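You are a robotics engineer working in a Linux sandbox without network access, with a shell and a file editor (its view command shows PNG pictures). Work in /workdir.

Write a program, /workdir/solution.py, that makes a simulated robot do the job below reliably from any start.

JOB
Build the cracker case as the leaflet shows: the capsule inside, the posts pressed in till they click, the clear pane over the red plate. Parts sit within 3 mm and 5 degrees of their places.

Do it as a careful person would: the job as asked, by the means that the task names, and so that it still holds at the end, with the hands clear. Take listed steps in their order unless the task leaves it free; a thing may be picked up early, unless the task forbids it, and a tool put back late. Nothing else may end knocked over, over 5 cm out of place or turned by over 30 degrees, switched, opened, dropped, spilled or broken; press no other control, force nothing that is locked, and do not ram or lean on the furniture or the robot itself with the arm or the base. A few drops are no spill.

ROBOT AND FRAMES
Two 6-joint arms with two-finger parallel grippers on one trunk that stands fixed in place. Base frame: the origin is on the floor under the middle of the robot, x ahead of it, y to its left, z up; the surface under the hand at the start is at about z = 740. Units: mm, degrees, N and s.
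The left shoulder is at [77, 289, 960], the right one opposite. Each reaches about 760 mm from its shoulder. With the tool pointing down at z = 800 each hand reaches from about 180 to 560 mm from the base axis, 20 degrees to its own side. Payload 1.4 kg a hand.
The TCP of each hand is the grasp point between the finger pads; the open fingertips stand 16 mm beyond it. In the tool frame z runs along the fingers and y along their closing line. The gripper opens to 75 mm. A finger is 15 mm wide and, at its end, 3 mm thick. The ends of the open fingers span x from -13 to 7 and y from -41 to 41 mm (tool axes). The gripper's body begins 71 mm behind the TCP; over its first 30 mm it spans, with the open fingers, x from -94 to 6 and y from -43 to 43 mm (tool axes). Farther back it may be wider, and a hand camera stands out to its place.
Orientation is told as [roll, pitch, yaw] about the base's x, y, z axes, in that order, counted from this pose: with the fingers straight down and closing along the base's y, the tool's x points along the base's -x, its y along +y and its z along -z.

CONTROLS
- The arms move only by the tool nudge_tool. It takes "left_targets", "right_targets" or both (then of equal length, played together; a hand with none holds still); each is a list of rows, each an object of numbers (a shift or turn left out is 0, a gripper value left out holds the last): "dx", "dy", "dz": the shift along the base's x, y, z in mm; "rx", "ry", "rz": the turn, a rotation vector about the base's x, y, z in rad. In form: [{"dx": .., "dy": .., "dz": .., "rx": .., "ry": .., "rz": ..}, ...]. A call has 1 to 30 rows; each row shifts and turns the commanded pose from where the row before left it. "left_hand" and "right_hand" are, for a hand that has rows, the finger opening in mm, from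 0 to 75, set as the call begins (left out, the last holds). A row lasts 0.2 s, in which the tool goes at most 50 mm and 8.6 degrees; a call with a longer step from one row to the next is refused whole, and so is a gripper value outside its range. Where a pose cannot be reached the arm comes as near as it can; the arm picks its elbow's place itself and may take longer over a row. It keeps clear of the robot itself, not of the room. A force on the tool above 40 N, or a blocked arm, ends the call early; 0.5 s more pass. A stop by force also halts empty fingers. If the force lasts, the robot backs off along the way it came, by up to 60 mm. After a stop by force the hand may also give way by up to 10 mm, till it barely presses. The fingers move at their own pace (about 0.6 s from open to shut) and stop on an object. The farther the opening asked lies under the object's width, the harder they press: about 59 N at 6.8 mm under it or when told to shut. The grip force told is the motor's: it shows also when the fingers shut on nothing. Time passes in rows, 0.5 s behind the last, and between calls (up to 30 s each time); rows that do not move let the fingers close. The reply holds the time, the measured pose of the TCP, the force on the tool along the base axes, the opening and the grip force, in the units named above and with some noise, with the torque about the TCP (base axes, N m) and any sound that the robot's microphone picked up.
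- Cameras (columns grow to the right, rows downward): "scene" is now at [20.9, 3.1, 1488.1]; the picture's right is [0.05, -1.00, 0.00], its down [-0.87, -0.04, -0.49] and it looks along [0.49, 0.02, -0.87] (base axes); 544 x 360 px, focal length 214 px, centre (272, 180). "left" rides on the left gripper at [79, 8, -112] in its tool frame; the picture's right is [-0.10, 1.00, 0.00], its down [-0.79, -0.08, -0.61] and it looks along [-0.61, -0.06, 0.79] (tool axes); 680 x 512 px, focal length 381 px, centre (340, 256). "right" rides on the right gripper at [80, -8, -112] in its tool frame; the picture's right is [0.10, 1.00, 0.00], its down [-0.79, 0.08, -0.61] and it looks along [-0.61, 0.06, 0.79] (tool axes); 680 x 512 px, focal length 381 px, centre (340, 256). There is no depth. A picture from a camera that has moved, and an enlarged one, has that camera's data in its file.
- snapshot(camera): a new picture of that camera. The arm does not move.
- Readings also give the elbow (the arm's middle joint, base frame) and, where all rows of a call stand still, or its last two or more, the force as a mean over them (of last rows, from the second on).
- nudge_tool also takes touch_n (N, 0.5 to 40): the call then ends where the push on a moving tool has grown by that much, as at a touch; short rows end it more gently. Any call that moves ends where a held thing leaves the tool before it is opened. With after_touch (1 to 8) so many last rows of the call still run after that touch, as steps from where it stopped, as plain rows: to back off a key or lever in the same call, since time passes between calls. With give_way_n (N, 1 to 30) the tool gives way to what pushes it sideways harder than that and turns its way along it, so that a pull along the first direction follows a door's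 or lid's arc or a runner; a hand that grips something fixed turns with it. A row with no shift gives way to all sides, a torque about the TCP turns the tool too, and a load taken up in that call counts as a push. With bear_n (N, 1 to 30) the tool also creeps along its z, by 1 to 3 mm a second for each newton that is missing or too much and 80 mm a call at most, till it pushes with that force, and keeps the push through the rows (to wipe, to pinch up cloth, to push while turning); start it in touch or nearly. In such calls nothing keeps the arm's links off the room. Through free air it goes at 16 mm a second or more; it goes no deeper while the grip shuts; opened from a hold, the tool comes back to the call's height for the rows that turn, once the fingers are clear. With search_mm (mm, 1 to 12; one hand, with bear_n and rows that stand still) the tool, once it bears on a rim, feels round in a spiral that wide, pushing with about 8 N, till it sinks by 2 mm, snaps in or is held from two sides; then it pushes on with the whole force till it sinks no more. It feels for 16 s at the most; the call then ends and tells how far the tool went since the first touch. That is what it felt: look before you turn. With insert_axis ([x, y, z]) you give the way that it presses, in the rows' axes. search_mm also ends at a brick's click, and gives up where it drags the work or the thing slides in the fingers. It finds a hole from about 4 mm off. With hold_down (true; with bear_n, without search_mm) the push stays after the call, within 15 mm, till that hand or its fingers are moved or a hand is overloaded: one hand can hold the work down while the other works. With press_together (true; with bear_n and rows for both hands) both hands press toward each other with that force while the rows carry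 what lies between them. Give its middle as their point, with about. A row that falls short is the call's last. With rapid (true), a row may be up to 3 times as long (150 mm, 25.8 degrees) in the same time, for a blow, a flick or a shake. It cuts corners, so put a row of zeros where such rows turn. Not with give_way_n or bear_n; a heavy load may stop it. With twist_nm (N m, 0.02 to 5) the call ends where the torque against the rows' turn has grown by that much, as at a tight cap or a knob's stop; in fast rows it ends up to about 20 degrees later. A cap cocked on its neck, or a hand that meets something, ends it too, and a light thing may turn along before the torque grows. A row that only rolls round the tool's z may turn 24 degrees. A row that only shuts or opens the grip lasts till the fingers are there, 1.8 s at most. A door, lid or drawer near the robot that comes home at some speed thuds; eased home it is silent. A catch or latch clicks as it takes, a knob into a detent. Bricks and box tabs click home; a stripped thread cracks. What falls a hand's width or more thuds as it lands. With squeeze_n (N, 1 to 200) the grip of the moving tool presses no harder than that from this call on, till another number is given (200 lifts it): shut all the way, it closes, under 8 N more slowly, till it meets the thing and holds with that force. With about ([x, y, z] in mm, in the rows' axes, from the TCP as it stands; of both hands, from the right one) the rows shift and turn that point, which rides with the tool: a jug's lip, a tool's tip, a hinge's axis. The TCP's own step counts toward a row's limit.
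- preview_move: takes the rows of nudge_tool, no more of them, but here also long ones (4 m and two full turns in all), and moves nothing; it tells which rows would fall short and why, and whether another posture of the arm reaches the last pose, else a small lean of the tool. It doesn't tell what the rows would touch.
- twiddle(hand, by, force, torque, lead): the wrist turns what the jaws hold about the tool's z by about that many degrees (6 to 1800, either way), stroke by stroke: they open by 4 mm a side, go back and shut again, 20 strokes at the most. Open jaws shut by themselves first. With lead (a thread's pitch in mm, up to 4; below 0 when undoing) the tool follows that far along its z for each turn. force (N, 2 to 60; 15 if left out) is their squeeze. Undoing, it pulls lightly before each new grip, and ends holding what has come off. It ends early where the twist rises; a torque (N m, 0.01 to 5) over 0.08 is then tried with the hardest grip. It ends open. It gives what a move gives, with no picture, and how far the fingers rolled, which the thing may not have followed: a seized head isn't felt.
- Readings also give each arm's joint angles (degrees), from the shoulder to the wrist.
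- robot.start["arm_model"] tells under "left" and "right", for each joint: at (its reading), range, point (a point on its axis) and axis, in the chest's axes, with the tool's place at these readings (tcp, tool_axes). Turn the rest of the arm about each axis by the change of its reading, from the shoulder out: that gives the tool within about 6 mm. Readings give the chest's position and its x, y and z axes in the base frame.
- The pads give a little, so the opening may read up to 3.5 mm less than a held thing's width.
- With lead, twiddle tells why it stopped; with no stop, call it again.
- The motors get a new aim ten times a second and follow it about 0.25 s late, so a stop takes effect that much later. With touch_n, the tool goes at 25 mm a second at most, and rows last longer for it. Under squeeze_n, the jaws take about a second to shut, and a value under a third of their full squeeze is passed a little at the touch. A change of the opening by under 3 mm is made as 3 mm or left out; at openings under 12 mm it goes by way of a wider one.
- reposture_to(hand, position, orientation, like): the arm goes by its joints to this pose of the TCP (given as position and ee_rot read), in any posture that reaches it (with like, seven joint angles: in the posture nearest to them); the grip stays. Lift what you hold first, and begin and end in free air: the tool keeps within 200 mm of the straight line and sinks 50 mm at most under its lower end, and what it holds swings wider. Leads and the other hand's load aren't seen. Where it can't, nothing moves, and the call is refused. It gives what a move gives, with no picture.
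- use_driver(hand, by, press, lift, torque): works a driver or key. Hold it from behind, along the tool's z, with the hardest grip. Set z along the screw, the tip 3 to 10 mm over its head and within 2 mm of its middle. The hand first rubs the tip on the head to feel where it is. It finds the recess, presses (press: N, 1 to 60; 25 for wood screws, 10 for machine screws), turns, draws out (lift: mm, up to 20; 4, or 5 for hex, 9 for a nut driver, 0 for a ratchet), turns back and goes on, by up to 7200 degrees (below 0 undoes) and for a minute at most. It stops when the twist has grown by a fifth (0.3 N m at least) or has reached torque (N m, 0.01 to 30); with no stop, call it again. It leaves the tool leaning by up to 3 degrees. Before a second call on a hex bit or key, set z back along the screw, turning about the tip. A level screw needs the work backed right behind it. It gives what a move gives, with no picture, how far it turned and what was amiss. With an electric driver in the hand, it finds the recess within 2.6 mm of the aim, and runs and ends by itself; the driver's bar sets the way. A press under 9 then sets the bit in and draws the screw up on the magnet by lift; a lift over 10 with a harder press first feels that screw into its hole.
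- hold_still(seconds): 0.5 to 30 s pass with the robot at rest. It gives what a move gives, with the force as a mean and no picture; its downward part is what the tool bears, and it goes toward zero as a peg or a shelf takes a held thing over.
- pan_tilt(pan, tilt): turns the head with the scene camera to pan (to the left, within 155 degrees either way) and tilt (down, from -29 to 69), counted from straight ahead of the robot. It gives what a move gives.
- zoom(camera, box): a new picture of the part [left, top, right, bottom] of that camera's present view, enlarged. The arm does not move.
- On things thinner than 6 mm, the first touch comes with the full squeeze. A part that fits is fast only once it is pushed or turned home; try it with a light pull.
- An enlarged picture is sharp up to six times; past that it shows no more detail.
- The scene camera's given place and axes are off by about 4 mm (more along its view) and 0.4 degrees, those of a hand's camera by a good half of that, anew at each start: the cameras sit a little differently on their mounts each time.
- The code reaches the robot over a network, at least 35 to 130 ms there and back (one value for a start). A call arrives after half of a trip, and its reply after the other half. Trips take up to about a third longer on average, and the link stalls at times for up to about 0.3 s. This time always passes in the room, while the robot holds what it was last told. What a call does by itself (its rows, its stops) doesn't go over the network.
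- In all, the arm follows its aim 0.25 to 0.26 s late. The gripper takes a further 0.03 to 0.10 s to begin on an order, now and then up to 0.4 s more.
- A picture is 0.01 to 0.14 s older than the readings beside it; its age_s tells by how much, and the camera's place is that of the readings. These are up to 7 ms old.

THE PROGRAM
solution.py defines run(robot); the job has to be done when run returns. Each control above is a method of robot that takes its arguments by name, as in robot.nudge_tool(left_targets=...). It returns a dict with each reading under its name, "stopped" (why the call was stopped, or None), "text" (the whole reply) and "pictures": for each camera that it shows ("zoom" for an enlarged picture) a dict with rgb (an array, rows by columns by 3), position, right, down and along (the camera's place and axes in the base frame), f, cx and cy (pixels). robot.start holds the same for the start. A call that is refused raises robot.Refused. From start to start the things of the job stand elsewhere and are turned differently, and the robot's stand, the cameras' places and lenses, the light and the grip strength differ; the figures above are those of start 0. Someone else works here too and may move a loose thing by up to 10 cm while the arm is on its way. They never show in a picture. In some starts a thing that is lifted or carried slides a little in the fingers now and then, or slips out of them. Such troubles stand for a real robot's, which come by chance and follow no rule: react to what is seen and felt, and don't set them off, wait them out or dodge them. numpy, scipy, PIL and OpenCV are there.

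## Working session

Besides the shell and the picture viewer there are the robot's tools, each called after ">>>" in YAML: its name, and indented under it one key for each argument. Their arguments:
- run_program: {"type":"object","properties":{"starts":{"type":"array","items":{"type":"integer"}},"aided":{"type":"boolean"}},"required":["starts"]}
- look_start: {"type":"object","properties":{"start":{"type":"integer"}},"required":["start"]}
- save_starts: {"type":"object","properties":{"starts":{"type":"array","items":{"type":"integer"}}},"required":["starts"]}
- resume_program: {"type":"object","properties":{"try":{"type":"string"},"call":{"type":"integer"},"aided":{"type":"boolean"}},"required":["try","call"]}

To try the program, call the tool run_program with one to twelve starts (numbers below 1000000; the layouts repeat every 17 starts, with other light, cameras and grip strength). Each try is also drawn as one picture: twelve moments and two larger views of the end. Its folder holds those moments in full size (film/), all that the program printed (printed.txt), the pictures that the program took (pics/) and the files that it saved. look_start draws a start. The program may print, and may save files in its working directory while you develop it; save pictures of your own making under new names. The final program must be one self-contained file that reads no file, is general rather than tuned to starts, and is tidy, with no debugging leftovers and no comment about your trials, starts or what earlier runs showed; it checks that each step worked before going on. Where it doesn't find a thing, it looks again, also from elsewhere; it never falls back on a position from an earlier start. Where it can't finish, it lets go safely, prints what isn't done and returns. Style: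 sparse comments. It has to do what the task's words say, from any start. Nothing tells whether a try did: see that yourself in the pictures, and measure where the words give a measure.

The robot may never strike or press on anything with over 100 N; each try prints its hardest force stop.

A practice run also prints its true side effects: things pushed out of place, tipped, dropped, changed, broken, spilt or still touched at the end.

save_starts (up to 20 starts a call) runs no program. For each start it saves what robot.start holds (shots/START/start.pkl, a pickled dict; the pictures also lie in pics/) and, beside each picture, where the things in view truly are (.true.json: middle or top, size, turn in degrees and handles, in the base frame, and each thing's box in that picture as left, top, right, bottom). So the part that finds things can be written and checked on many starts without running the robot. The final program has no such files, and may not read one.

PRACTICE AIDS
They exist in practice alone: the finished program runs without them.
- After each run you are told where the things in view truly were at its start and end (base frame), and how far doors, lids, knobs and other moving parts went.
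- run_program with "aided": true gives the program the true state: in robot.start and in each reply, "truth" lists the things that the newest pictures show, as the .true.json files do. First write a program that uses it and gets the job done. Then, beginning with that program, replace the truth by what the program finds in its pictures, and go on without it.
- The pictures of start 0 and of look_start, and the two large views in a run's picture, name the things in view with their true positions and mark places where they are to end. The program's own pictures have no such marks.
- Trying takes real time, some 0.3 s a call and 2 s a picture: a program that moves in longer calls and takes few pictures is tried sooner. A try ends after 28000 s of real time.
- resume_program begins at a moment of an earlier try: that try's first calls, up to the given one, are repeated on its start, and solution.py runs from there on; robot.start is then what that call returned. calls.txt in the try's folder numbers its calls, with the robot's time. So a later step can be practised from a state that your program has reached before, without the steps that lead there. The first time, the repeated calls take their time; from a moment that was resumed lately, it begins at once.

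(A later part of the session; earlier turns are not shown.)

```bash
cd /workdir; cat src/d_find.py src/e_plan.py
```

```text
# ---------------------------------------------------------------- finding things on the table

class Chart:
    """A view of the whole table, as maps of its paints on level planes."""

    CELL = 3.0
    X, Y = np.arange(60, 960, CELL), np.arange(-640, 680, CELL)

    def __init__(self, view):
        self.view, self.maps = view, {}
        middle = view.project(spots(range(320, 660, 8), range(-300, 300, 8), TABLE))
        column, row = middle[view.inside(middle)].astype(int).T
        self.shades = view.shades - np.median(view.shades[row, column], axis=0)

    def level(self, image, z):
        pixels = self.view.project(spots(self.X, self.Y, z)).reshape(len(self.X), len(self.Y), 2)
        return cv2.remap(image, pixels.astype(np.float32), None, cv2.INTER_LINEAR)

    def map(self, paint, z):
        if (paint, z) not in self.maps:
            off = (((self.shades - COLOURS[paint]) / SPREADS[paint]) ** 2).sum(-1)
            self.maps[paint, z] = self.level((1 / (1 + off ** 2)).astype(np.float32), z)
        return self.maps[paint, z]

    def search(self, base, bodies, near=None, reach=np.inf):
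        """The pose of base in which the marks of the bodies that go with it match best, and how well."""
        marks = [(apply(inv(base.pose) @ body.pose, points), paint, weight / len(points))
                 for body in bodies for points, paint, weight in body.shape.marks]
        full = sum(weight * len(points) for points, _, weight in marks if weight > 0)
        pad, z = 45, base.at[2]
        X, Y = self.X[pad:-pad], self.Y[pad:-pad]
        away = 0 if near is None else np.hypot(X[:, None] - near[0], Y - near[1]) > reach
        best = -np.inf, base.pose
        for yaw in range(0, 360, 5):
            score = np.zeros((len(X), len(Y)), np.float32)
            for points, paint, weight in marks:
                for x, y, height in apply(turn('z', yaw), points):
                    i, j = (pad + int(np.clip(round(v / self.CELL), -pad, pad)) for v in (x, y))
                    score += np.float32(weight / full) * self.map(paint, round(z + height))[i:i + len(X), j:j + len(Y)]
            score = cv2.blur(score, (2, 2)) - 9 * away
            i, j = np.unravel_index(score.argmax(), score.shape)
            if score[i, j] > best[0]:
                best = float(score[i, j]), flat(X[i] - self.CELL / 2, Y[j] - self.CELL / 2, z, yaw)
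        return best

    def front_edge(self):
        """The x of the table's near edge."""
        middle = np.abs(self.Y + 100) < 220
        wood = np.median(self.map('wood', TABLE)[:, middle], axis=1)
        light = np.median(self.level(self.shades[..., 0].copy(), TABLE)[:, middle], axis=1)
        rows = np.flatnonzero((self.X > 150) & (self.X < 400))
        steps = [(light[i:i + 2].mean() - light[i - 2:i].mean()) * wood[i:i + 10].mean() for i in rows]
        return self.X[rows[np.argmax(steps)]]

    def papers(self):
        """Boxes (pose, half sizes) round the leaflets that stand at the back and the card that lies flat."""
        white = cv2.morphologyEx((self.map('white', TABLE) > 0.3).astype(np.uint8), cv2.MORPH_OPEN, np.ones((3, 3)))
        white = cv2.morphologyEx(white, cv2.MORPH_CLOSE, np.ones((5, 5)))
        white = cv2.morphologyEx(white, cv2.MORPH_OPEN, np.ones((5, 5)))
        count, labels = cv2.connectedComponents(white)
        boxes = []
        for k in range(1, count):
            i, j = np.nonzero(labels == k)
            x, y = self.X[i], self.Y[j]
            if len(i) < 1200 or np.median(x) < 250:
                continue
            if np.median(x) < 620:
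                boxes.append((shift((x.min() + x.max()) / 2, (y.min() + y.max()) / 2, TABLE), (np.ptp(x) / 2, np.ptp(y) / 2, 2)))
                continue
            feet = np.array([(x[j == c].min(), self.Y[c]) for c in np.unique(j)])
            before = self.map('wood', TABLE)[[i[j == c].min() - 6 for c in np.unique(j)], np.unique(j)]
            if np.mean(before > 0.4) < 0.5:
                continue
            yaw = max(range(-20, 21), key=lambda a: np.histogram(feet @ turn('z', a)[:2, 0], np.arange(300, 1100, 6))[0].max())
            along, across = (feet @ turn('z', yaw)[:2, :2]).T
            counts, bins = np.histogram(along, np.arange(300, 1100, 6))
            foot = bins[counts.argmax()]
            across = across[np.abs(along - foot) < 60]
            pose = turn('z', yaw) @ shift(foot, (across.min() + across.max()) / 2, TABLE) @ turn('y', 8) @ shift(100)
            boxes.append((pose, (100, np.ptp(across) / 2 + 10, 280)))
        return boxes


# ---------------------------------------------------------------- planning

STAND = shift(-20, 0, 846), (180, 400, 47)
TABLE_TOP = shift(500, 0, TABLE - 200), (2000, 2000, 200)


@functools.cache
def hand_balls(opening, side):
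    """Balls (x, y, z, radius) that fill a gripper, in its tool frame."""
    balls = [(x, s * (opening / 2 + r), z, r) for s in (-1, 1) for z, r, back, count in
             ((14.5, 1.5, -8, 3), (5, 2.5, -17, 4), (-5, 3.3, -26, 4), (-14, 4, -33, 5), (-28, 9, -43, 4), (-44, 14, -54, 3))
             for x in np.linspace(back, 7 - r, count)]
    balls += [(x, y, -70, 21) for x in (-74, -43, -12) for y in (-32, 0, 32)]
    balls += [(-44, 0, -110, 36), (-44, 0, -166, 42), (20, 8 * side, -123, 12), (50, 8 * side, -123, 12), (86, 8 * side, -121, 21)]
    return np.array(balls, float)


@functools.cache
def outline(shape):
    """Balls without size along the edges of a shape's bounds."""
    points = []
    for low, high in shape.bounds:
        corners = np.array(list(itertools.product(*zip(low, high))))
        for a, b in itertools.combinations(corners, 2):
            if (a != b).sum() == 1:
                points += list(np.linspace(a, b, int(np.abs(a - b).max() / 16) + 2))
    points = np.array(points)
    points = points[np.unique(np.round(points / 6), axis=0, return_index=True)[1]]
    return np.c_[points, np.zeros(len(points))]


def carried(T, balls):
    points = apply(T, balls[:, :3])
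    return np.concatenate([points, np.broadcast_to(balls[:, 3:], points.shape[:-1] + (1,))], -1)


def arm_balls(side, q, opening, load=()):
    """Balls that fill an arm; load lists (pose in the hand, shape) of what it holds."""
    frames = links(side, q)
    upper = np.array([(0, 0, z, 48) for z in (130, 200, 264)], float)
    fore = np.array([(x, 0, 60, 46) for x in (10, 70, 130, 190, 245)], float)
    return np.concatenate([carried(frames[1], upper), carried(frames[2], fore), carried(frames[6], hand_balls(opening, side))]
                          + [carried(frames[6] @ T, outline(shape)) for T, shape in load], -2)


class Obstacles:
    """Boxes, given as (pose, half sizes), and balls."""

    def __init__(self, boxes, balls=()):
        self.boxes = [(inv(T).astype(np.float32), np.float32(half)) for T, half in boxes]
        self.balls = np.array([b for b in balls if b[3] > 8 or b[3] < 2], np.float32).reshape(-1, 4)

    def clearance(self, balls, enough=40.0):
        """The least gap of each set of balls (..., n, 4)."""
        points, radii = balls[..., :3].reshape(-1, 3).astype(np.float32), balls[..., 3].ravel()
        gap = np.full(len(points), enough)
        for T, half in self.boxes:
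            centre, extent = -T[:3, 3] @ T[:3, :3], half @ np.abs(T[:3, :3]) + enough
            near = np.flatnonzero(points[:, 2] - radii < centre[2] + extent[2])
            near = near[(np.abs(points[near, :2] - centre[:2]) < extent[:2] + radii[near, None]).all(1)]
            d = np.abs(points[near] @ T[:3, :3].T + T[:3, 3]) - half
            d = np.linalg.norm(np.maximum(d, 0), axis=1) + np.minimum(d.max(1), 0)
            gap[near] = np.minimum(gap[near], d - radii[near])
        if len(self.balls):
            low, high = self.balls[:, :3].min(0) - 150, self.balls[:, :3].max(0) + 150
            near = np.flatnonzero(((points > low) & (points < high)).all(1))
            d = (cdist(points[near], self.balls[:, :3]) - self.balls[:, 3]).min(1, initial=1e3) - radii[near]
            gap[near] = np.minimum(gap[near], d - 15)
        return gap.reshape(balls.shape[:-1]).min(-1)


def boxes_of(body, pose=None):
    pose = body.pose if pose is None else pose
    return [(pose @ shift(*(low + high) / 2), (high - low) / 2) for low, high in body.shape.bounds]


def strain(q):
    """Grows toward the joints' limits, and is infinite near and past them."""
    room = np.minimum(q - RANGE[:, 0], RANGE[:, 1] - q)
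    return np.where(room.min(-1) > 4, 3 * np.exp(-np.maximum(room, 0) / 9).sum(-1), np.inf)


def crowding(gap, least=2.0):
    return np.where(gap > least, 3 * np.exp(-np.maximum(gap, 0) / 7), np.inf)


def raised(pose, height):
    return shift(z=height) @ pose


def find_route(start, goal, clearance):
    """Joint angles to pass on the way from start to goal, with as much room as can be had."""
    rng = np.random.default_rng(1)
    ends = clearance(np.array([start, goal]))

    def judge(vias):
        path = np.concatenate([np.broadcast_to(start, (len(vias), 1, 6)), vias, np.broadcast_to(goal, (len(vias), 1, 6))], 1)
        steps = np.diff(path, axis=1)
        q = (path[:, :-1, None] + steps[:, :, None] * np.linspace(0, 1, count)[:, None]).reshape(len(vias), -1, 6)
        to_ends = np.abs(q[:, :, None] - (start, goal)).max(-1)
        wanted = np.minimum((np.minimum(ends, 28) + 1.2 * to_ends).min(-1), 28)
        gap = clearance(q)
        short = np.maximum(wanted - gap, 0)
        safe = (gap > np.minimum(0.6 * wanted, wanted - 2)).all(1)
        return np.linalg.norm(steps, axis=2).sum(1) + (short ** 2).mean(1) * 6 + short.max(1) * 6 + 300 * ~safe, short.max(1), safe

    count = int(np.abs(goal - start).max() / 8) + 6
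    best = np.linspace(start, goal, 5)[None, 1:-1]
    cost, short, safe = (a[0] for a in judge(best))
    for attempt, spread in enumerate((0, 14, 10, 7, 5, 3, 2) * 4):
        if short < 3 or (safe and attempt and attempt % 7 == 0):
            break
        if spread:
            tries = best + rng.normal(size=(24, 3, 6)) * spread * (rng.random((24, 3, 1)) < 0.6) * rng.random((24, 1, 1))
        else:
            shares = np.sort(rng.random((48, 3, 1)), 1)
            shares[:24, 0], shares[12:36, 2] = 0, 1
            back, fold = rng.random((48, 1, 1)) * 45 * rng.uniform(0.5, 1, (48, 3, 1)), rng.uniform(-0.4, 1.1, (48, 1, 1))
            tries = start + shares * (goal - start) + back * (np.array([0, -1, 0, 1, 0, 0]) + fold * (0, 0, 1, -1, 0, 0))
            tries += rng.normal(size=tries.shape) * attempt * 0.7
        tries = np.clip(tries, RANGE[:, 0] + 2, RANGE[:, 1] - 2)
        costs, shorts, safes = judge(tries)
        k = costs.argmin()
        if costs[k] < cost:
            best, cost, short, safe = tries[k:k + 1], costs[k], shorts[k], safes[k]
    if not safe:
        raise Failed('there is no free way for the arm')
    return np.vstack([best[0], goal])


class Kind:
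    """How a kind of part is taken and put in.

    grasps are tool poses in the part's frame, each with its cost; turns are the yaws that leave the
    part the same; lift frees it from where it stands; entry is the height over its place at which it is lined up.
    """

    def __init__(self, grasps, costs, turns, width, opening, lift, entry):
        self.grasps, self.costs, self.turns = grasps, costs, turn('z', np.array(turns, float))
        self.width, self.opening, self.lift, self.entry = width, opening, lift, entry


def kinds():
    quarters = range(0, 360, 90)
    yaw, tilt = grid(range(0, 360, 20), range(0, 60, 10))
    capsule = Kind(shift(z=29) @ pointing(yaw, tilt), (tilt / 35) ** 2, range(0, 360, 20), 41, 66, 36, 17)
    yaw, tilt = grid(quarters, range(-4, 50, 8))
    post = Kind(shift(z=POST_HEIGHT - 12) @ pointing(yaw, tilt), ((tilt - 12) / 20) ** 2, quarters, 20, 44, 44, TENON + 10)
    yaw, tilt, x = grid((0, 180), range(-24, 60, 8), (0, -14, -28))
    pane = Kind(turn('z', yaw) @ shift(x, 0, PANE - 8) @ pointing(0, tilt), (tilt / 30) ** 2 + (x / 25) ** 2,
                (0, 180), 3, 24, 36, POST_HEIGHT + 10)
    yaw, tilt, x, y = grid(quarters, range(0, 50, 10), (0, -20), (-68, 68))
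    frame = Kind(turn('z', yaw) @ shift(x, y, 23) @ pointing(0, tilt), (tilt / 30) ** 2 + (x / 25) ** 2, quarters, 36, 62, 36, 20)
    yaw, tilt = grid(range(0, 360, 15), range(0, 64, 8))
    lid = Kind(shift(z=32) @ pointing(yaw, tilt), (tilt / 35) ** 2, quarters, 22, 50, 38, 16)
    return {CAPSULE: capsule, POST: post, BLUE_PANE: pane, CLEAR_PANE: pane, FRAME: frame, LID: lid}


KINDS = kinds()
CAPSULE_PLACE = shift()
POST_PLACES = [flat(0, 0, 0, yaw) @ shift(SOCKET, SOCKET) for yaw in range(0, 360, 90)]
PANE_PLACES = [flat(0, 0, 0, yaw) @ shift(0, -SOCKET) for yaw in range(0, 360, 90)]
FRAME_PLACE = shift(z=POST_HEIGHT - 10)
LID_PLACE = shift(z=POST_HEIGHT + 4)


def taking_costs(side, kind, pose):
    """The strain of each grasp on a part at this pose (..., 4, 4)."""
    tool = pose[..., None, :, :] @ kind.grasps
    return kind.costs + 0.5 * (strain(joints(side, tool)) + strain(joints(side, raised(tool, kind.lift))))


def putting_costs(side, kind, place, grasps):
    """The strain of each turn and grasp for a place (..., 4, 4)."""
    tool = (place[..., None, :, :] @ kind.turns)[..., None, :, :] @ grasps
    return 0.5 * strain(joints(side, tool)) + strain(joints(side, raised(tool, kind.entry + 12)))


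def ring_grasps():
    yaw, tilt = grid(range(0, 360, 15), range(0, 32, 8))
    return shift(z=5 * np.sin(np.radians(tilt))) @ pointing(yaw, tilt) @ shift(-2, 0, -16), (tilt / 14) ** 2


def slides(shape, start, goals, obstacles):
    """The least gap that a shape keeps while it slides from start to each goal, beyond its first moves."""
    balls = outline(shape)
    balls = balls[balls[:, 2] == balls[:, 2].min()] + (0, 0, 1, 0)
    step = inv(start) @ goals
    yaws = np.degrees(np.arctan2(step[:, 1, 0], step[:, 0, 0]))
    gaps = [obstacles.clearance(carried(start @ flat(step[:, 0, 3] * t, step[:, 1, 3] * t, 0, yaws * t), balls))
            for t in np.linspace(0, 1, 7)]
    return np.min(gaps[1:], 0), gaps[-1], gaps[0]


def tall(boxes):
    return Obstacles([(T, (*half[:2], half[2] + 60)) for T, half in boxes])


def rack_place(rack, panes, boxes, edge):
    """Where the pane holder is best drawn to, a little nearer, so that an arm reaches all its panes."""
    pull, yaw = grid(np.linspace(-38, 38, 9), np.linspace(-20, 20, 9))
    goals = rack.pose @ flat(0, pull, 0, yaw)
    cost = 1.2 * (np.abs(pull) + np.abs(yaw) > 0) + np.abs(pull) / 60 + np.abs(yaw) / 20
    for pane in panes:
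        best = np.min([taking_costs(side, KINDS[pane.shape], goals @ pane.T).min(-1) for side in (1, -1)], 0)
        cost += np.minimum(best, 30) + np.clip(best - 1.5, 0, 30)
    on_way, _, now = slides(rack.shape, rack.pose, goals, tall(boxes))
    return goals[np.argmin(cost + 100 * ((on_way < np.minimum(now, 8)) | (goals[:, 0, 3] < edge + 110)))]


def work_place(plinth, jobs, boxes, edge):
    """Where the plinth is best slid to. jobs lists (kind, poses of its parts, places on the plinth)."""
    start = plinth.pose
    x, y, yaw = grid(np.arange(edge + 85, 600, 14), start[1, 3] + np.arange(-196, 197, 14), range(-45, 46, 9))
    goals = np.concatenate([start[None], flat(x, y, start[2, 3], yaw_of(start) + yaw)])
    cost = np.r_[0, 1.5 + np.hypot(x - start[0, 3], y - start[1, 3]) / 150 + np.abs(yaw) / 60]
    keep = (apply(goals, square(78, 0, 1))[..., 0].min(1) > edge) | (cost == 0)
    keep &= tall(boxes).clearance(carried(goals, np.array([(0, 0, 0, 90.0)]))) > 0
    keep[0] = True
    goals, cost = goals[keep], cost[keep]
    on_way, there, now = slides(plinth.shape, start, goals, tall(boxes))
    keep = ((on_way > np.minimum(now - 1, 7)) & (there > 7)) | (cost == 0)
    goals, cost = goals[keep], (cost + crowding(there + 4, -99))[keep]
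    grasps, tilts = ring_grasps()
    slide = np.min([(tilts + strain(joints(side, raised(start @ grasps, 30))) + strain(joints(side, goals[:, None] @ grasps))).min(1)
                    for side in (1, -1)], 0)
    cost[1:] += 0.5 * slide[1:]
    for kind, poses, places in jobs:
        pairs = np.full((len(goals), len(poses), len(places)), 30.0)
        for side in (1, -1):
            taking = np.array([taking_costs(side, kind, pose) for pose in poses])
            use = np.argsort(taking.min(0))[:60]
            use = use[np.isfinite(taking.min(0)[use])]
            for k, place in enumerate(places if len(use) else ()):
                putting = putting_costs(side, kind, goals @ place, kind.grasps[use]).min(1)
                pairs[:, :, k] = np.minimum(pairs[:, :, k], (putting[:, None] + taking[:, use]).min(-1))
        pairs += np.maximum(pairs - 3, 0)
        cost += np.min([pairs[:, range(len(poses)), order].sum(1) for order in itertools.permutations(range(len(places)))], 0)
    return goals[cost.argmin()]
```

```bash
cd /workdir; cat src/f_bench.py src/z_dev.py ex.py; cat tw.py tb2.py; cat truth.py | head -40; cat mont.py
```

```text
# ---------------------------------------------------------------- looking and moving

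STANDING = (0.4, 0.4, 0.1, 0.03, 0.03, 0.15)
PUSHED = (2.5, 2.5, 0.1, 0.05, 0.05, 1.2)
FOUND = (6, 6, 0.3, 0.05, 0.05, 3.5)


class Moved(Failed):
    """Something isn't where it was."""


class Bench:
    """The table, the things on it, and the ways to look at them and move about them."""

    def __init__(self, robot):
        self.robot = robot
        self.arms = Arm('left', robot), Arm('right', robot)
        self.lenses = {name: dict(picture) for name, picture in robot.start['pictures'].items()}
        self.head, self.edge = Node(np.eye(4)), 0.0
        self.fixtures = [STAND, (shift(500, 0, TABLE), (300, 600, 160))]
        self.plinth = Node(shift(z=TABLE + PLINTH_HEIGHT), shape=PLINTH, name='the plinth')
        self.capsule, self.frame, self.lid, self.holder, self.rack = (
            Node(shift(z=TABLE), shape=shape, name=name) for shape, name in
            ((CAPSULE, 'the capsule'), (FRAME, 'the top frame'), (LID, 'the lid'), (POST_HOLDER, 'the post holder'),
             (PANE_HOLDER, 'the pane holder')))
        self.posts = [Node(shift(x, 0, 22), (0.3, 0.3, 0.3, 0.5, 0.5, 1.5), self.holder, POST, 'a post') for x in (-78, -26, 26, 78)]
        self.panes = [Node(shift(0, y, 10), (1.5, 0.4, 0.2, 1, 0.05, 0.4), self.rack, shape, name) for y, (shape, name) in
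                      zip(PANE_SLOTS, [(BLUE_PANE, 'a blue pane'), (CLEAR_PANE, 'the clear pane')] + [(BLUE_PANE, 'a blue pane')] * 2)]
        self.things = []

    def other(self, arm):
        return self.arms[arm is self.arms[0]]

    def group(self, base):
        return [thing for thing in self.things if base in thing.chain()]

    @property
    def bases(self):
        return [thing for thing in self.things if thing.parent is None]

    @property
    def standing(self):
        return [thing for thing in self.things if thing.chain()[-1] in self.bases]

    # -- looking

    def picture(self, arm=None, points=None, margin=12):
        """A picture from a hand's camera or the head's, enlarged on the points."""
        name, camera = (arm.name, arm.camera) if arm else ('scene', self.head)
        lens, picture = View(self.lenses[name], camera), None
        if points is not None:
            pixels = np.clip(lens.project(points), 0, lens.size)
            half = lens.size / 2 * max(((np.ptp(pixels, axis=0) + 2 * margin) / lens.size).max(), 1 / 6)
            if half[0] < 0.42 * lens.size[0]:
                middle = np.clip((pixels.min(0) + pixels.max(0)) / 2, half, lens.size - half)
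                window = [int(v) for v in np.r_[middle - half, middle + half]]
                picture = self.robot.zoom(camera=name, box=window)['pictures']['zoom']
        if picture is None:
            picture = self.robot.snapshot(camera=name)['pictures'][name]
        if arm:
            arm.place(camera_pose(picture) @ inv(arm.camera.T))
        return View(picture, camera)

    def match(self, views, search=(), reach=7):
        """Fits the hands that took the views, and all things, to them. search lists the things that may be far off."""
        arms = [arm for arm in self.arms if arm.held or any(view.camera is arm.camera for view in views)]
        scene = self.things + [arm.hand for arm in self.arms]
        for base in self.bases:
            base.loosen(STANDING)
        for thing in self.things:
            if thing.parent:
                thing.loosen((0.08, 0.05))
        self.head.loosen((0.1, 0.01))
        rough = [(view, self.standing, view.camera.parent) for view in views if view.camera.parent]
        rough += [(max(views, key=lambda v: len(Edges(v, thing, scene))), self.group(thing), thing) for thing in search]
        nodes = self.things + [arm.hand for arm in arms] + [self.head] * any(view.camera is self.head for view in views)
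        match = fit(views, self.things, scene, nodes, rough, reach)
        return match, [arm for arm in arms if any(view.camera is arm.camera for view in views)]

    def look(self, subjects, cameras, points=None, search=(), least=0.4):
        """Measures the subjects with these cameras (arms, or None for the head's); keeps nothing if they don't match."""
        views = [self.picture(arm, points) for arm in cameras]
        nodes = self.things + [arm.hand for arm in self.arms] + [self.head]
        before = [(node.T, node.cov) for node in nodes]
        match, arms = self.match(views, search)
        missing = [thing for thing in subjects if match.share(thing) < least]
        if missing:
            for node, (T, cov) in zip(nodes, before):
                node.T, node.cov = T, cov
            raise Moved(missing[0].name + ' is not seen where it was')
        for arm in arms:
            if match.share(camera=arm.camera) > 0.4:
                arm.learn()
        return match

    def corners(self, things):
        return np.vstack([apply(thing.pose, outline(thing.shape)[:, :3]) for thing in things])

    def survey(self):
        """Finds all that stands on the table with the head's camera, from another angle if need be."""
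        for arm in self.arms:
            self.park(arm)
        first = not self.things
        things = self.things or [self.plinth, self.capsule, self.frame, self.lid, self.holder, self.rack] + self.posts + self.panes
        for pan, tilt in ((0, 56), (12, 50), (-12, 62)):
            if first or pan:
                self.robot.pan_tilt(pan=pan, tilt=tilt)
                self.lenses['scene'] = self.robot.snapshot(camera='scene')['pictures']['scene']
                self.head.put(camera_pose(self.lenses['scene']), (4, 0.4))
            chart = Chart(self.picture(None, box((170, 900), (-470, 470), (TABLE, TABLE + 20))))
            found = {}
            for base in things:
                marked = [thing for thing in things if base in thing.chain() and thing.shape.marks]
                if base.parent is None and marked:
                    found[base] = chart.search(base, marked, None if first else base.at, 160)
            missing = [base for base, (score, _) in found.items() if score < 0.35]
            if not missing:
                break
        else:
            raise Failed(missing[0].name + ' is not found')
        for base, (_, pose) in found.items():
            base.put(pose, FOUND)
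        if first:
            self.things, self.edge = things, chart.front_edge()
            self.fixtures = [STAND, TABLE_TOP] + chart.papers()
        order = sorted(found, key=lambda base: base.at[1])
        batches = [order[k:k + 2] for k in range(0, len(order), 2)]
        views = [self.picture(None, self.corners([t for base in batch for t in self.group(base)]), 5) for batch in batches]
        rough = [(view, self.group(base), base) for view, batch in zip(views, batches) for base in batch]
        fit(views, self.things, self.things + [arm.hand for arm in self.arms], self.things + [self.head], rough)
        for base in found:
            base.loosen((0.7, 0.7, 0.2, 0.05, 0.05, 0.3))

    # -- moving

    def boxes(self, *but):
        return [b for thing in self.standing if thing not in but for b in boxes_of(thing)]

    def balls(self, arm, q, opening=None):
        load = [(thing.T, thing.shape) for thing in self.things if thing.parent is arm.hand]
        return arm_balls(arm.side, q, round(arm.width if opening is None else opening), load)

    def obstacles(self, arm, *but):
        other = self.other(arm)
        return Obstacles(self.fixtures + self.boxes(*but), self.balls(other, joints(other.side, other.hand.pose)))

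    def travel(self, arm, pose, opening=None):
        """Takes the hand round all obstacles to a pose."""
        obstacles = self.obstacles(arm)
        start, goal = joints(arm.side, arm.hand.pose), joints(arm.side, pose)
        if leeway(goal) < -3:
            raise Failed('a place is out of reach')
        wide = max(arm.width, opening or 0)
        route = find_route(start, goal, lambda q: obstacles.clearance(self.balls(arm, q, wide)))
        if not arm.sweep([arm.reading_for(T) for T in links(arm.side, route)[6]], 3.5 if arm.held else 5.5, opening=opening):
            raise Moved('the arm was stopped on its way')

    def park(self, arm):
        q = np.array([50 * arm.side, -8, 100, 80, 0, 0.0])
        if np.abs(arm.q - q).max() > 10:
            self.travel(arm, links(arm.side, q)[6])

    def choose(self, part, places, arms=None, quiet=()):
        """The arm, grasp and place (with its turn) that move a part with the least strain and the most room."""
        kind, options = KINDS[part.shape], []
        around_part = Obstacles(self.fixtures + self.boxes(part))
        for arm in arms or self.arms:
            def room(tool, opening):
                return crowding(around_part.clearance(arm_balls(arm.side, joints(arm.side, tool), opening)))
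            taking = taking_costs(arm.side, kind, part.pose)
            use = np.flatnonzero(np.isfinite(taking))
            taking = taking[use] + room(part.pose @ kind.grasps[use], kind.opening)
            for place in places if len(use) else ():
                cost = taking + putting_costs(arm.side, kind, self.plinth.pose @ place, kind.grasps[use])
                turns, grasps = np.unravel_index(np.argsort(cost, axis=None)[:60], cost.shape)
                turned, grasps, cost = place @ kind.turns[turns], kind.grasps[use][grasps], cost[turns, grasps]
                cost = cost + room(self.plinth.pose @ turned @ grasps, kind.width + 12)
                k = cost.argmin()
                options.append((cost[k], arm, grasps[k], turned[k]))
        return min(options, key=lambda option: option[0], default=(np.inf, None, None, None))


# ================================================================ DEV ONLY
import pickle, time, os
np.set_printoptions(precision=1, suppress=True, linewidth=220)
LOG = []
COUNT = dict(calls=0, fits=0)
def dev_overlay(match, view):
    im = np.clip(view.rgb[:, :, ::-1] * 1.2, 0, 255).astype(np.uint8)
    for e, f in zip(match.groups, match.found):
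        if e.view is view:
            for u, ok, kn in zip(view.project(apply(e.body.pose, e.points)), f, e.known):
                c = ((0, 255, 0) if kn else (255, 255, 0)) if ok > .5 else ((0, 0, 255) if kn else (255, 0, 255))
                cv2.circle(im, tuple(np.round(u * 16).astype(int).tolist()), 16, c, -1, cv2.LINE_AA, 4)
    return im
def say(*a):
    with open('log.txt', 'a') as f:
        print('[%d]' % COUNT['calls'], *a, file=f)
_fit = fit
def fit(views, bodies, scene, nodes, rough=(), reach=7):
    before = [n.T.copy() for n in nodes]; t = time.time()
    m = _fit(views, bodies, scene, nodes, rough, reach)
    k = COUNT['fits'] = COUNT['fits'] + 1
    os.makedirs('fits', exist_ok=True)
    for i, v in enumerate(views):
        cv2.imwrite('fits/%03d_%d.jpg' % (k, i), dev_overlay(m, v), [1, 88])
    s = ''
    for n, T in zip(nodes, before):
        d, a = apart(T, n.T)
        if n.shape is not None and 'hand' not in n.name and m.tally(n)[1] > 8: s += ' %s:%.2f' % (n.name.split()[-1][:4], m.share(n))
        if d > 1 or a > .7: s += ' <%s %.1fmm %.1fd>' % (n.name[-9:], d, a)
    say('fit', k, '%.1fs' % (time.time() - t), s)
    return m
_learn = Arm.learn
def learn(self):
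    LOG.append(('learn', self.name, self.q, log6(inv(self.read) @ self.hand.T), self.hand.cov, self.held and self.held.name)); _learn(self)
Arm.learn = learn
class Spy:
    def __init__(s, robot): s.__dict__['r'] = robot
    def __getattr__(s, k):
        f = getattr(s.r, k)
        if k in ('start', 'Refused'): return f
        def call(**kw):
            COUNT['calls'] += 1
            r = f(**kw)
            extra = [l for l in r['text'].split('\n') if l and not l.startswith(('left', 'right', 'time', 'chest', 'head'))] if k not in ('zoom', 'snapshot') else []
            if r.get('stopped') or extra: say('  *', k, r.get('stopped'), extra)
            return r
        return call
_play = Arm.play
def play(self, qs, opening=None, **o):
    q0, t0 = self.q, self.told
    ok = _play(self, qs, opening, **o)
    LOG.append(('play', self.name, q0, t0, self.told, self.q, np.r_[self.force, self.reply[self.name + '_ft_torque']], self.held and self.held.name, o, ok, COUNT['calls']))
    return ok
Arm.play = play
SHAPES = dict(PLINTH=PLINTH, POST=POST, BLUE_PANE=BLUE_PANE, CLEAR_PANE=CLEAR_PANE, CAPSULE=CAPSULE, FRAME=FRAME, LID=LID, POST_HOLDER=POST_HOLDER, PANE_HOLDER=PANE_HOLDER)
def checkpoint(job, name):
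    class P(pickle.Pickler):
        def persistent_id(s, o):
            if isinstance(o, Spy): return 'robot'
            if isinstance(o, type) and o.__name__ in ('Job', 'Bench', 'Arm', 'Node', 'Calibration', 'Lag'): return 'class:' + o.__name__
            if isinstance(o, Shape): return next((k for k, v in SHAPES.items() if v is o), 'none')
    with open('ck_%d_%s.pkl' % (COUNT['calls'], name), 'wb') as f: P(f, 2).dump((job, COUNT))
    pickle.dump(LOG, open('log.pkl', 'wb'))
    say('== checkpoint', name)
def restore(robot, path):
    class U(pickle.Unpickler):
        def persistent_load(s, k):
            return robot if k == 'robot' else globals()[k[6:]] if k.startswith('class:') else SHAPES.get(k)
    job, c = U(open(path, 'rb')).load(); COUNT.update(c)
    for a in job.arms: a.hand.shape = hand_shape(round(a.width / 2) * 2, a.side)
    return job

def run(robot):
    robot=Spy(robot)
    b=Bench(robot); L,R=b.arms
    b.survey()
    say([(t.name,t.at,round(yaw_of(t.pose))) for t in b.bases],b.edge)
    checkpoint(b,'survey')
    # stiffness: press on the plinth beside the ring
    top=b.plinth.pose@shift(0,0,0)
    P=shift(*(b.plinth.at+(-10,-50,16)))@pointing(40,12)
    b.travel(R,raised(P,60),opening=0); b.look([b.plinth],[R])
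    R.line(raised(P,2)); q0=R.told
    for d in [(0,0,-5),(0,0,-10),(0,0,-15),(0,0,-20),(0,0,-25),(5,0,-22),(10,0,-22),(-5,0,-22),(-10,0,-22),(0,5,-22),(0,10,-22),(0,-5,-22),(0,-10,-22),(0,0,-15),(0,0,-5),(0,0,5)]:
        T=shift(*d)@links(-1,q0)[6]
        R.play([joints(-1,T)]*4); say(d,'lead',R.told-R.q,'F',R.force,R.reply['right_ft_torque'],'tau',moments(links(-1,R.q),R.read[:3,3],R.force),R.read[:3,3])
        if d==(0,0,-25): b.look([b.plinth],[R])
    R.line(raised(P,50))
    post=b.posts[0]
    c,arm,g,place=b.choose(post,POST_PLACES,[R]); say(c,log6(g),log6(place))
    b.travel(R,raised(post.pose@g,44),opening=44); b.look([post],[R])
    R.line(post.pose@g); say('miss',log6(inv(post.pose@g)@R.hand.pose)); R.settle(post.pose@g); say('miss',log6(inv(post.pose@g)@R.hand.pose))
    R.grip(0); say('width',R.width,R.force)
    post.loosen((1,1,0.1,1,1,2)); b.look([post],[R])
    post.attach(R.hand,(1,1)); R.held=post; say('inhand',log6(g@post.T))
    R.line(raised(R.hand.pose,44)); say(R.force)
    b.look([post],[R],search=[post]); say('inhand',log6(g@post.T))
    b.travel(R,raised(b.plinth.pose@place,30)@inv(post.T))
    tip=apply(b.plinth.pose@place,box(25,25,(0,40)))
    b.travel(L,shift(*(b.plinth.pose@place)[:3,3]+(-20,130,45))@pointing(-82,20))
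    b.look([post,b.plinth],[R,L]); say('inhand',log6(g@post.T))
    b.look([post,b.plinth],[R,L,None],tip); say('inhand',log6(g@post.T))
    b.place,b.g=place,g
    checkpoint(b,'hover')
import pickle,time,dbg,truth
from mont import mont
np.set_printoptions(precision=2,suppress=True,linewidth=200)
def world(n):
    L=truth.layout(n); S=(2,2,0,0,0,1)
    N=lambda k,z,s:Node(flat(*L[k][:2],z,L[k][2]),S,shape=s,name=k)
    pl,fr,lid,cap,ph,rk=N('plinth',764,PLINTH),N('frame',740,FRAME),N('lid',740,LID),N('capsule',740,CAPSULE),N('post holder',740,POST_HOLDER),N('pane holder',740,PANE_HOLDER)
    posts=[Node(shift(x,0,22),(.3,.3,.3,.5,.5,1),ph,POST,'post') for x in (-78,-26,26,78)]
    panes=[Node(shift(0,y,10),(1,.5,0,1,0,.5),rk,CLEAR_PANE if i==1 else BLUE_PANE,'pane') for i,y in enumerate(PANE_SLOTS)]
    return [pl,fr,lid,cap,ph,rk]+posts+panes
EDGE=[250,200,300,250,250,200,250,200,250,250,300,200,300,250,250,200,200]
if __name__=='__main__':
  for n in range(17):
    things=world(n); pl,fr,lid,cap,ph,rk=things[:6]; posts=things[6:10]; panes=things[10:]; t=time.time()
    B=lambda *ex:[x for b in things if not any(e in b.chain() for e in ex) for x in boxes_of(b)]
    R=rack_place(rk,panes,B(rk,cap,pl,*posts),EDGE[n]); d=log6(inv(rk.T)@R); old=rk.T; rk.T=R
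    blue=[panes[0],panes[2],panes[3]]
    jobs=[(KINDS[POST],[p.pose for p in posts],POST_PLACES),(KINDS[BLUE_PANE],[p.pose for p in blue],PANE_PLACES[1:]),(KINDS[CLEAR_PANE],[panes[1].pose],PANE_PLACES[:1]),(KINDS[FRAME],[fr.pose],[FRAME_PLACE]),(KINDS[LID],[lid.pose],[LID_PLACE])]
    W=work_place(pl,jobs,B(pl,cap)+boxes_of(rk,old),EDGE[n])
    s='%2d rack %3d %3d  pl %s -> %s rot %d %.1fs |'%(n,d[1],d[5],pl.at[:2].astype(int),W[:2,3].astype(int),wrap(yaw_of(W)-yaw_of(pl.T)),time.time()-t)
    for k,poses,places in jobs[1:]:
        for place in places:
            c=[taking_costs(sd,k,poses[-1])+putting_costs(sd,k,W@place,k.grasps).min(0) for sd in (1,-1)]; sd=int(np.argmin([x.min() for x in c])); 
            s+=' %s%.1f(%d)'%('LR'[sd],c[sd].min(),180.1-lean_of(k.grasps[c[sd].argmin()]))
    print(s)
import json,glob,numpy as np
def raw(n):
    out={}
    for f in glob.glob(f'/workdir/shots/{n%17}/pics/*.true.json'):
        for o in json.load(open(f))['things']:
            if 'white' not in o['name']: out.setdefault(o['name'],{})[tuple(o['centre'])]=(o['centre'],o.get('yaw'),o['size'])
    return {k:sorted(v.values()) for k,v in out.items()}
KNOWN={}
def layout(n):
    """x, y, yaw of each base thing"""
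    L=raw(n); o={}
    for k,s in (('case plinth','plinth'),('top frame','frame'),('case lid','lid'),('drying capsule','capsule')):
        if k in L: c,y,_=L[k][0]; o[s]=[c[0],c[1],y]
    if 'plinth' in o:
        a=np.radians(o['plinth'][2]); o['plinth'][0]-=np.sin(a); o['plinth'][1]+=np.cos(a)
    if 'post holder' in L: c,y,_=L['post holder'][0]; o['post holder']=[c[0],c[1],y]
    elif len(L.get('slotted post',[]))==4: p=L['slotted post']; o['post holder']=[*np.mean([c[0] for c in p],0)[:2],p[0][1]]
    if 'clear pane' in L:
        c,y,_=L['clear pane'][0]; a=np.radians(y); o['pane holder']=[c[0]-22.5*np.sin(a),c[1]+22.5*np.cos(a),y]
    return o
import sys,cv2,numpy as np
def mont(files,out,cols=2,scale=1.0):
    ims=[cv2.imread(f) if isinstance(f,str) else f for f in files]
    H=max(i.shape[0] for i in ims);W=max(i.shape[1] for i in ims)
    ims=[cv2.copyMakeBorder(i,0,H-i.shape[0],0,W-i.shape[1],0) for i in ims]
    while len(ims)%cols: ims.append(ims[0]*0)
    m=np.vstack([np.hstack(ims[i:i+cols]) for i in range(0,len(ims),cols)])
    if scale!=1: m=cv2.resize(m,None,fx=scale,fy=scale,interpolation=cv2.INTER_AREA if scale<1 else cv2.INTER_CUBIC)
    cv2.imwrite(out,m)
if __name__=='__main__': mont(sys.argv[3:],'/workdir/pics/a.png',int(sys.argv[1]),float(sys.argv[2]))
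```

View /workdir/start0/pics/000_scene.png

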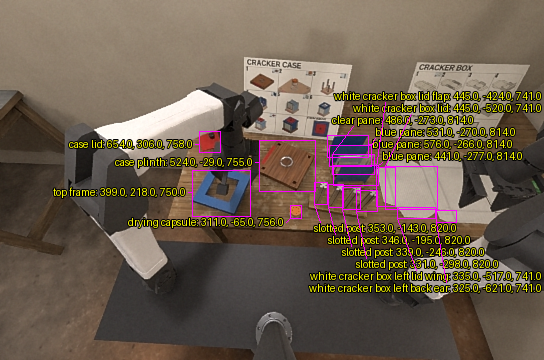

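```bash
cd /workdir; ls runs/011_start11 runs/011_start11/pics runs/011_start11/fits | head -80; cat runs/011_start11/log.txt | cut -c1-230; tail -12 runs/011_start11/calls.txt | cut -c1-200
```

```text
runs/011_start11:
calls.txt
ck_47_hover.pkl
ck_8_survey.pkl
film
film.png
fits
log.pkl
log.txt
pics
printed.txt
solution.py

runs/011_start11/fits:
001_0.jpg
001_1.jpg
001_2.jpg
002_0.jpg
003_0.jpg
004_0.jpg
005_0.jpg
006_0.jpg
007_0.jpg
007_1.jpg
008_0.jpg
008_1.jpg
008_2.jpg

runs/011_start11/pics:
000_left.json
000_left.png
000_right.json
000_right.png
000_scene.json
000_scene.png
005_scene.json
005_scene.png
006_zoom.json
006_zoom.png
007_zoom.json
007_zoom.png
008_zoom.json
008_zoom.png
009_zoom.json
009_zoom.png
012_right.json
012_right.png
021_right.json
021_right.png
038_right.json
038_right.png
047_right.json
047_right.png
049_right.json
049_right.png
054_right.json
054_right.png
055_left.json
055_left.png
056_zoom.json
056_zoom.png
057_zoom.json
057_zoom.png
058_zoom.json
058_zoom.png
[8] fit 1 0.5s  plin:0.89 <he plinth 2.7mm 0.9d> caps:0.90 <e capsule 1.1mm 1.4d> fram:0.86 <top frame 1.7mm 2.0d> lid:0.62 <the lid 1.3mm 1.7d> hold:0.84 <st holder 1.0mm 1.2d> hold:0.56 <ne holder 1.1mm 1.5d> post:0.90 post:0.89
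[8] [('the plinth', array([341.6,  49.6, 764.4]), -166), ('the capsule', array([542.5, -32.3, 739.6]), 54), ('the top frame', array([378.2, 285.5, 740.2]), 87), ('the lid', array([572.5, 302.8, 739.7]), 17), ('the post holder', ar
[8] == checkpoint survey
[10] fit 2 0.3s  plin:0.78 <he plinth 1.6mm 0.1d> caps:0.90 <e capsule 3.1mm 1.9d> fram:0.75 <top frame 1.2mm 0.1d> hold:0.65 pane:0.93 <ight hand 9.0mm 2.8d>
[12] (0, 0, -5) lead [-0.3  0.6  0.7 -1.   0.5  0.4] F [0.1 0.6 3.6] [-0.05, 0.02, -0.02] tau [ 0.1 -1.5 -1.  -0.2  0.1 -0. ] [340.9   6.1 783.8]
[13] (0, 0, -10) lead [-0.3  1.1  1.  -1.8  0.5  0.5] F [-0.1 -1.1  4.7] [-0.07, -0.01, -0.06] tau [-0.3 -1.7 -0.7  0.1 -0.1  0. ] [340.8   6.3 783.6]
[14] (0, 0, -15) lead [-0.3  1.7  1.2 -2.6  0.5  0.5] F [-0.9  0.1  7.6] [-0.04, 0.02, -0.08] tau [ 0.3 -2.9 -1.5  0.   0.1 -0. ] [340.9   6.3 783.3]
[15] (0, 0, -20) lead [-0.3  2.3  1.5 -3.4  0.5  0.5] F [-1.4 -0.9 10. ] [-0.13, 0.05, -0.01] tau [ 0.2 -3.7 -1.7  0.2  0.1 -0. ] [340.9   6.4 783. ]
[16] (0, 0, -25) lead [-0.3  2.9  1.6 -4.2  0.5  0.5] F [-0.9 -1.4 12.4] [-0.14, 0.06, -0.02] tau [-0.1 -4.6 -2.2  0.2 -0.   0. ] [340.8   6.3 782.5]
[17] fit 3 0.2s  plin:0.74 caps:0.82 fram:0.67 <top frame 1.1mm 0.1d>
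[18] (5, 0, -22) lead [-0.5  2.9  0.8 -3.6  0.   0.6] F [-3.5 -4.2 10.2] [-0.07, 0.0, -0.04] tau [-0.1 -3.1 -0.2  1.2 -0.   0. ] [341.4   6.  782.5]
[19] (10, 0, -22) lead [-0.7  3.   0.6 -4.1 -0.4  0.8] F [-3.9 -3.4 10.7] [-0.07, 0.0, -0.03] tau [ 0.2 -3.3 -0.5  1.1  0.1 -0. ] [342.    5.5 782.5]
[20] (-5, 0, -22) lead [ 0.   2.4  1.8 -3.3  0.  -0.1] F [ 0.1  0.1 11.9] [-0.13, 0.12, 0.03] tau [-0.  -4.7 -2.8 -0.2  0.  -0. ] [339.1   7.6 782.8]
[21] (-10, 0, -22) lead [ 0.2  2.4  1.8 -2.6  0.5 -0.4] F [ 0.6 -0.4 10.6] [-0.12, 0.14, 0.03] tau [-0.3 -4.2 -2.5 -0.2 -0.1  0. ] [338.5   8.1 783. ]
[22] (0, 5, -22) lead [-0.1  3.1  0.5 -3.3  0.6  0.1] F [-3.  -1.8 11.3] [-0.06, -0.01, -0.02] tau [ 0.4 -3.9 -1.3  0.7  0.2 -0. ] [340.    7.2 782.7]
[23] (0, 10, -22) lead [ 0.2  3.1  0.4 -4.   0.5 -0.4] F [-3.8 -3.  11.4] [-0.02, 0.07, 0.03] tau [ 0.3 -3.7 -0.8  1.   0.1 -0. ] [339.3   8.6 782.6]
[24] (0, -5, -22) lead [-0.5  2.4  1.7 -3.1 -0.1  0.4] F [-1.4  0.  12.8] [-0.13, 0.1, -0.01] tau [ 0.4 -4.9 -2.6  0.   0.2 -0.1] [341.2   5.8 782.7]
[25] (0, -10, -22) lead [-0.6  2.5  1.5 -2.2 -0.7  0.7] F [-1.3  1.   9.4] [-0.08, 0.07, -0.04] tau [ 0.7 -3.7 -2.1 -0.2  0.3 -0.1] [341.2   5.1 782.8]
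[26] (0, 0, -15) lead [ 0.   2.3  0.1 -1.2 -0.7  0. ] F [-2.5 -3.2  6.4] [0.02, 0.01, 0.02] tau [-0.1 -1.8  0.1  0.9 -0.   0. ] [340.1   6.9 783.2]
[27] (0, 0, -5) lead [ 0.   1.2 -0.4  0.3 -0.5  0.1] F [-1.6 -2.   2.1] [0.05, 0.04, 0.01] tau [-0.1 -0.4  0.5  0.6 -0.   0. ] [340.4   6.5 784. ]
[28] (0, 0, 5) lead [ 0.  -0.  -0.5  0.1 -0.3 -0.1] F [-0.1 -1.8  0. ] [0.03, 0.01, 0.03] tau [-0.5  0.2  0.5  0.3 -0.2  0.1] [337.1   1.4 785.1]
[29] 0.2105049144169559 [   0.     0.   118.  -179.     0.    18.8] [70. 70.  0.  0.  0.  0.]
[31] fit 4 0.2s  plin:0.85 <he plinth 1.7mm 0.2d> caps:0.84 <e capsule 2.6mm 1.9d> fram:0.96 <top frame 1.2mm 0.1d> lid:0.70 <the lid 5.4mm 0.3d> hold:0.83 <st holder 1.2mm 0.1d> post:0.95 post:0.95 pane:0.94 <ight hand 3.4mm 0.4d
[32] miss [-1.9 -0.4 -3.1  1.  -0.4  0.2]
[36] miss [-0.6 -0.5  0.3 -0.2  0.1 -0.1]
[37] width 19.4 [-0.2 -0.5 -0.3]
[38] fit 5 0.2s  plin:0.81 lid:0.56 hold:0.72 post:0.96 <a post 1.3mm 1.1d> post:0.94 pane:0.91 <ight hand 1.4mm 0.1d>
[38] inhand [-0.6  0.9  1.7  0.9  0.9  0.3]
[39] [-0.3 -0.3 -1.4]
[40] fit 6 0.2s  plin:0.76 caps:0.87 fram:0.91 lid:0.70 post:0.95 post:0.97 pane:0.89
[40] inhand [-0.8  0.6  1.9  0.8  1.1  0.2]
[44] fit 7 0.6s  plin:0.70 caps:0.58 <e capsule 1.6mm 0.4d> hold:0.78 hold:0.73 post:0.84 post:0.85 pane:0.85 pane:0.58 pane:0.91 pane:0.75 <left hand 11.9mm 2.2d>
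[44] inhand [-0.9  0.6  1.9  0.7  1.1  0.3]
[47] fit 8 0.4s  plin:0.74 hold:0.91 hold:0.53 post:0.76 post:0.79 <ight hand 3.1mm 0.8d> < 1.2mm 0.2d>
[47] inhand [-1.   0.5  2.   0.7  1.2  0. ]
[47] == checkpoint hover
36 55.3 s nudge_tool
37 57.2 s nudge_tool
38 57.3 s snapshot
39 60.1 s nudge_tool
40 60.1 s snapshot
41 66.4 s nudge_tool
42 72.6 s nudge_tool
43 72.6 s snapshot
44 72.7 s snapshot
45 73.3 s zoom
46 73.4 s zoom
47 73.4 s zoom
```

```bash
cd /workdir; python3 mont.py 2 1.0 runs/011_start11/pics/054_right.png runs/011_start11/pics/055_left.png runs/011_start11/pics/056_zoom.png runs/011_start11/pics/057_zoom.png
```

```text
(no output)
```

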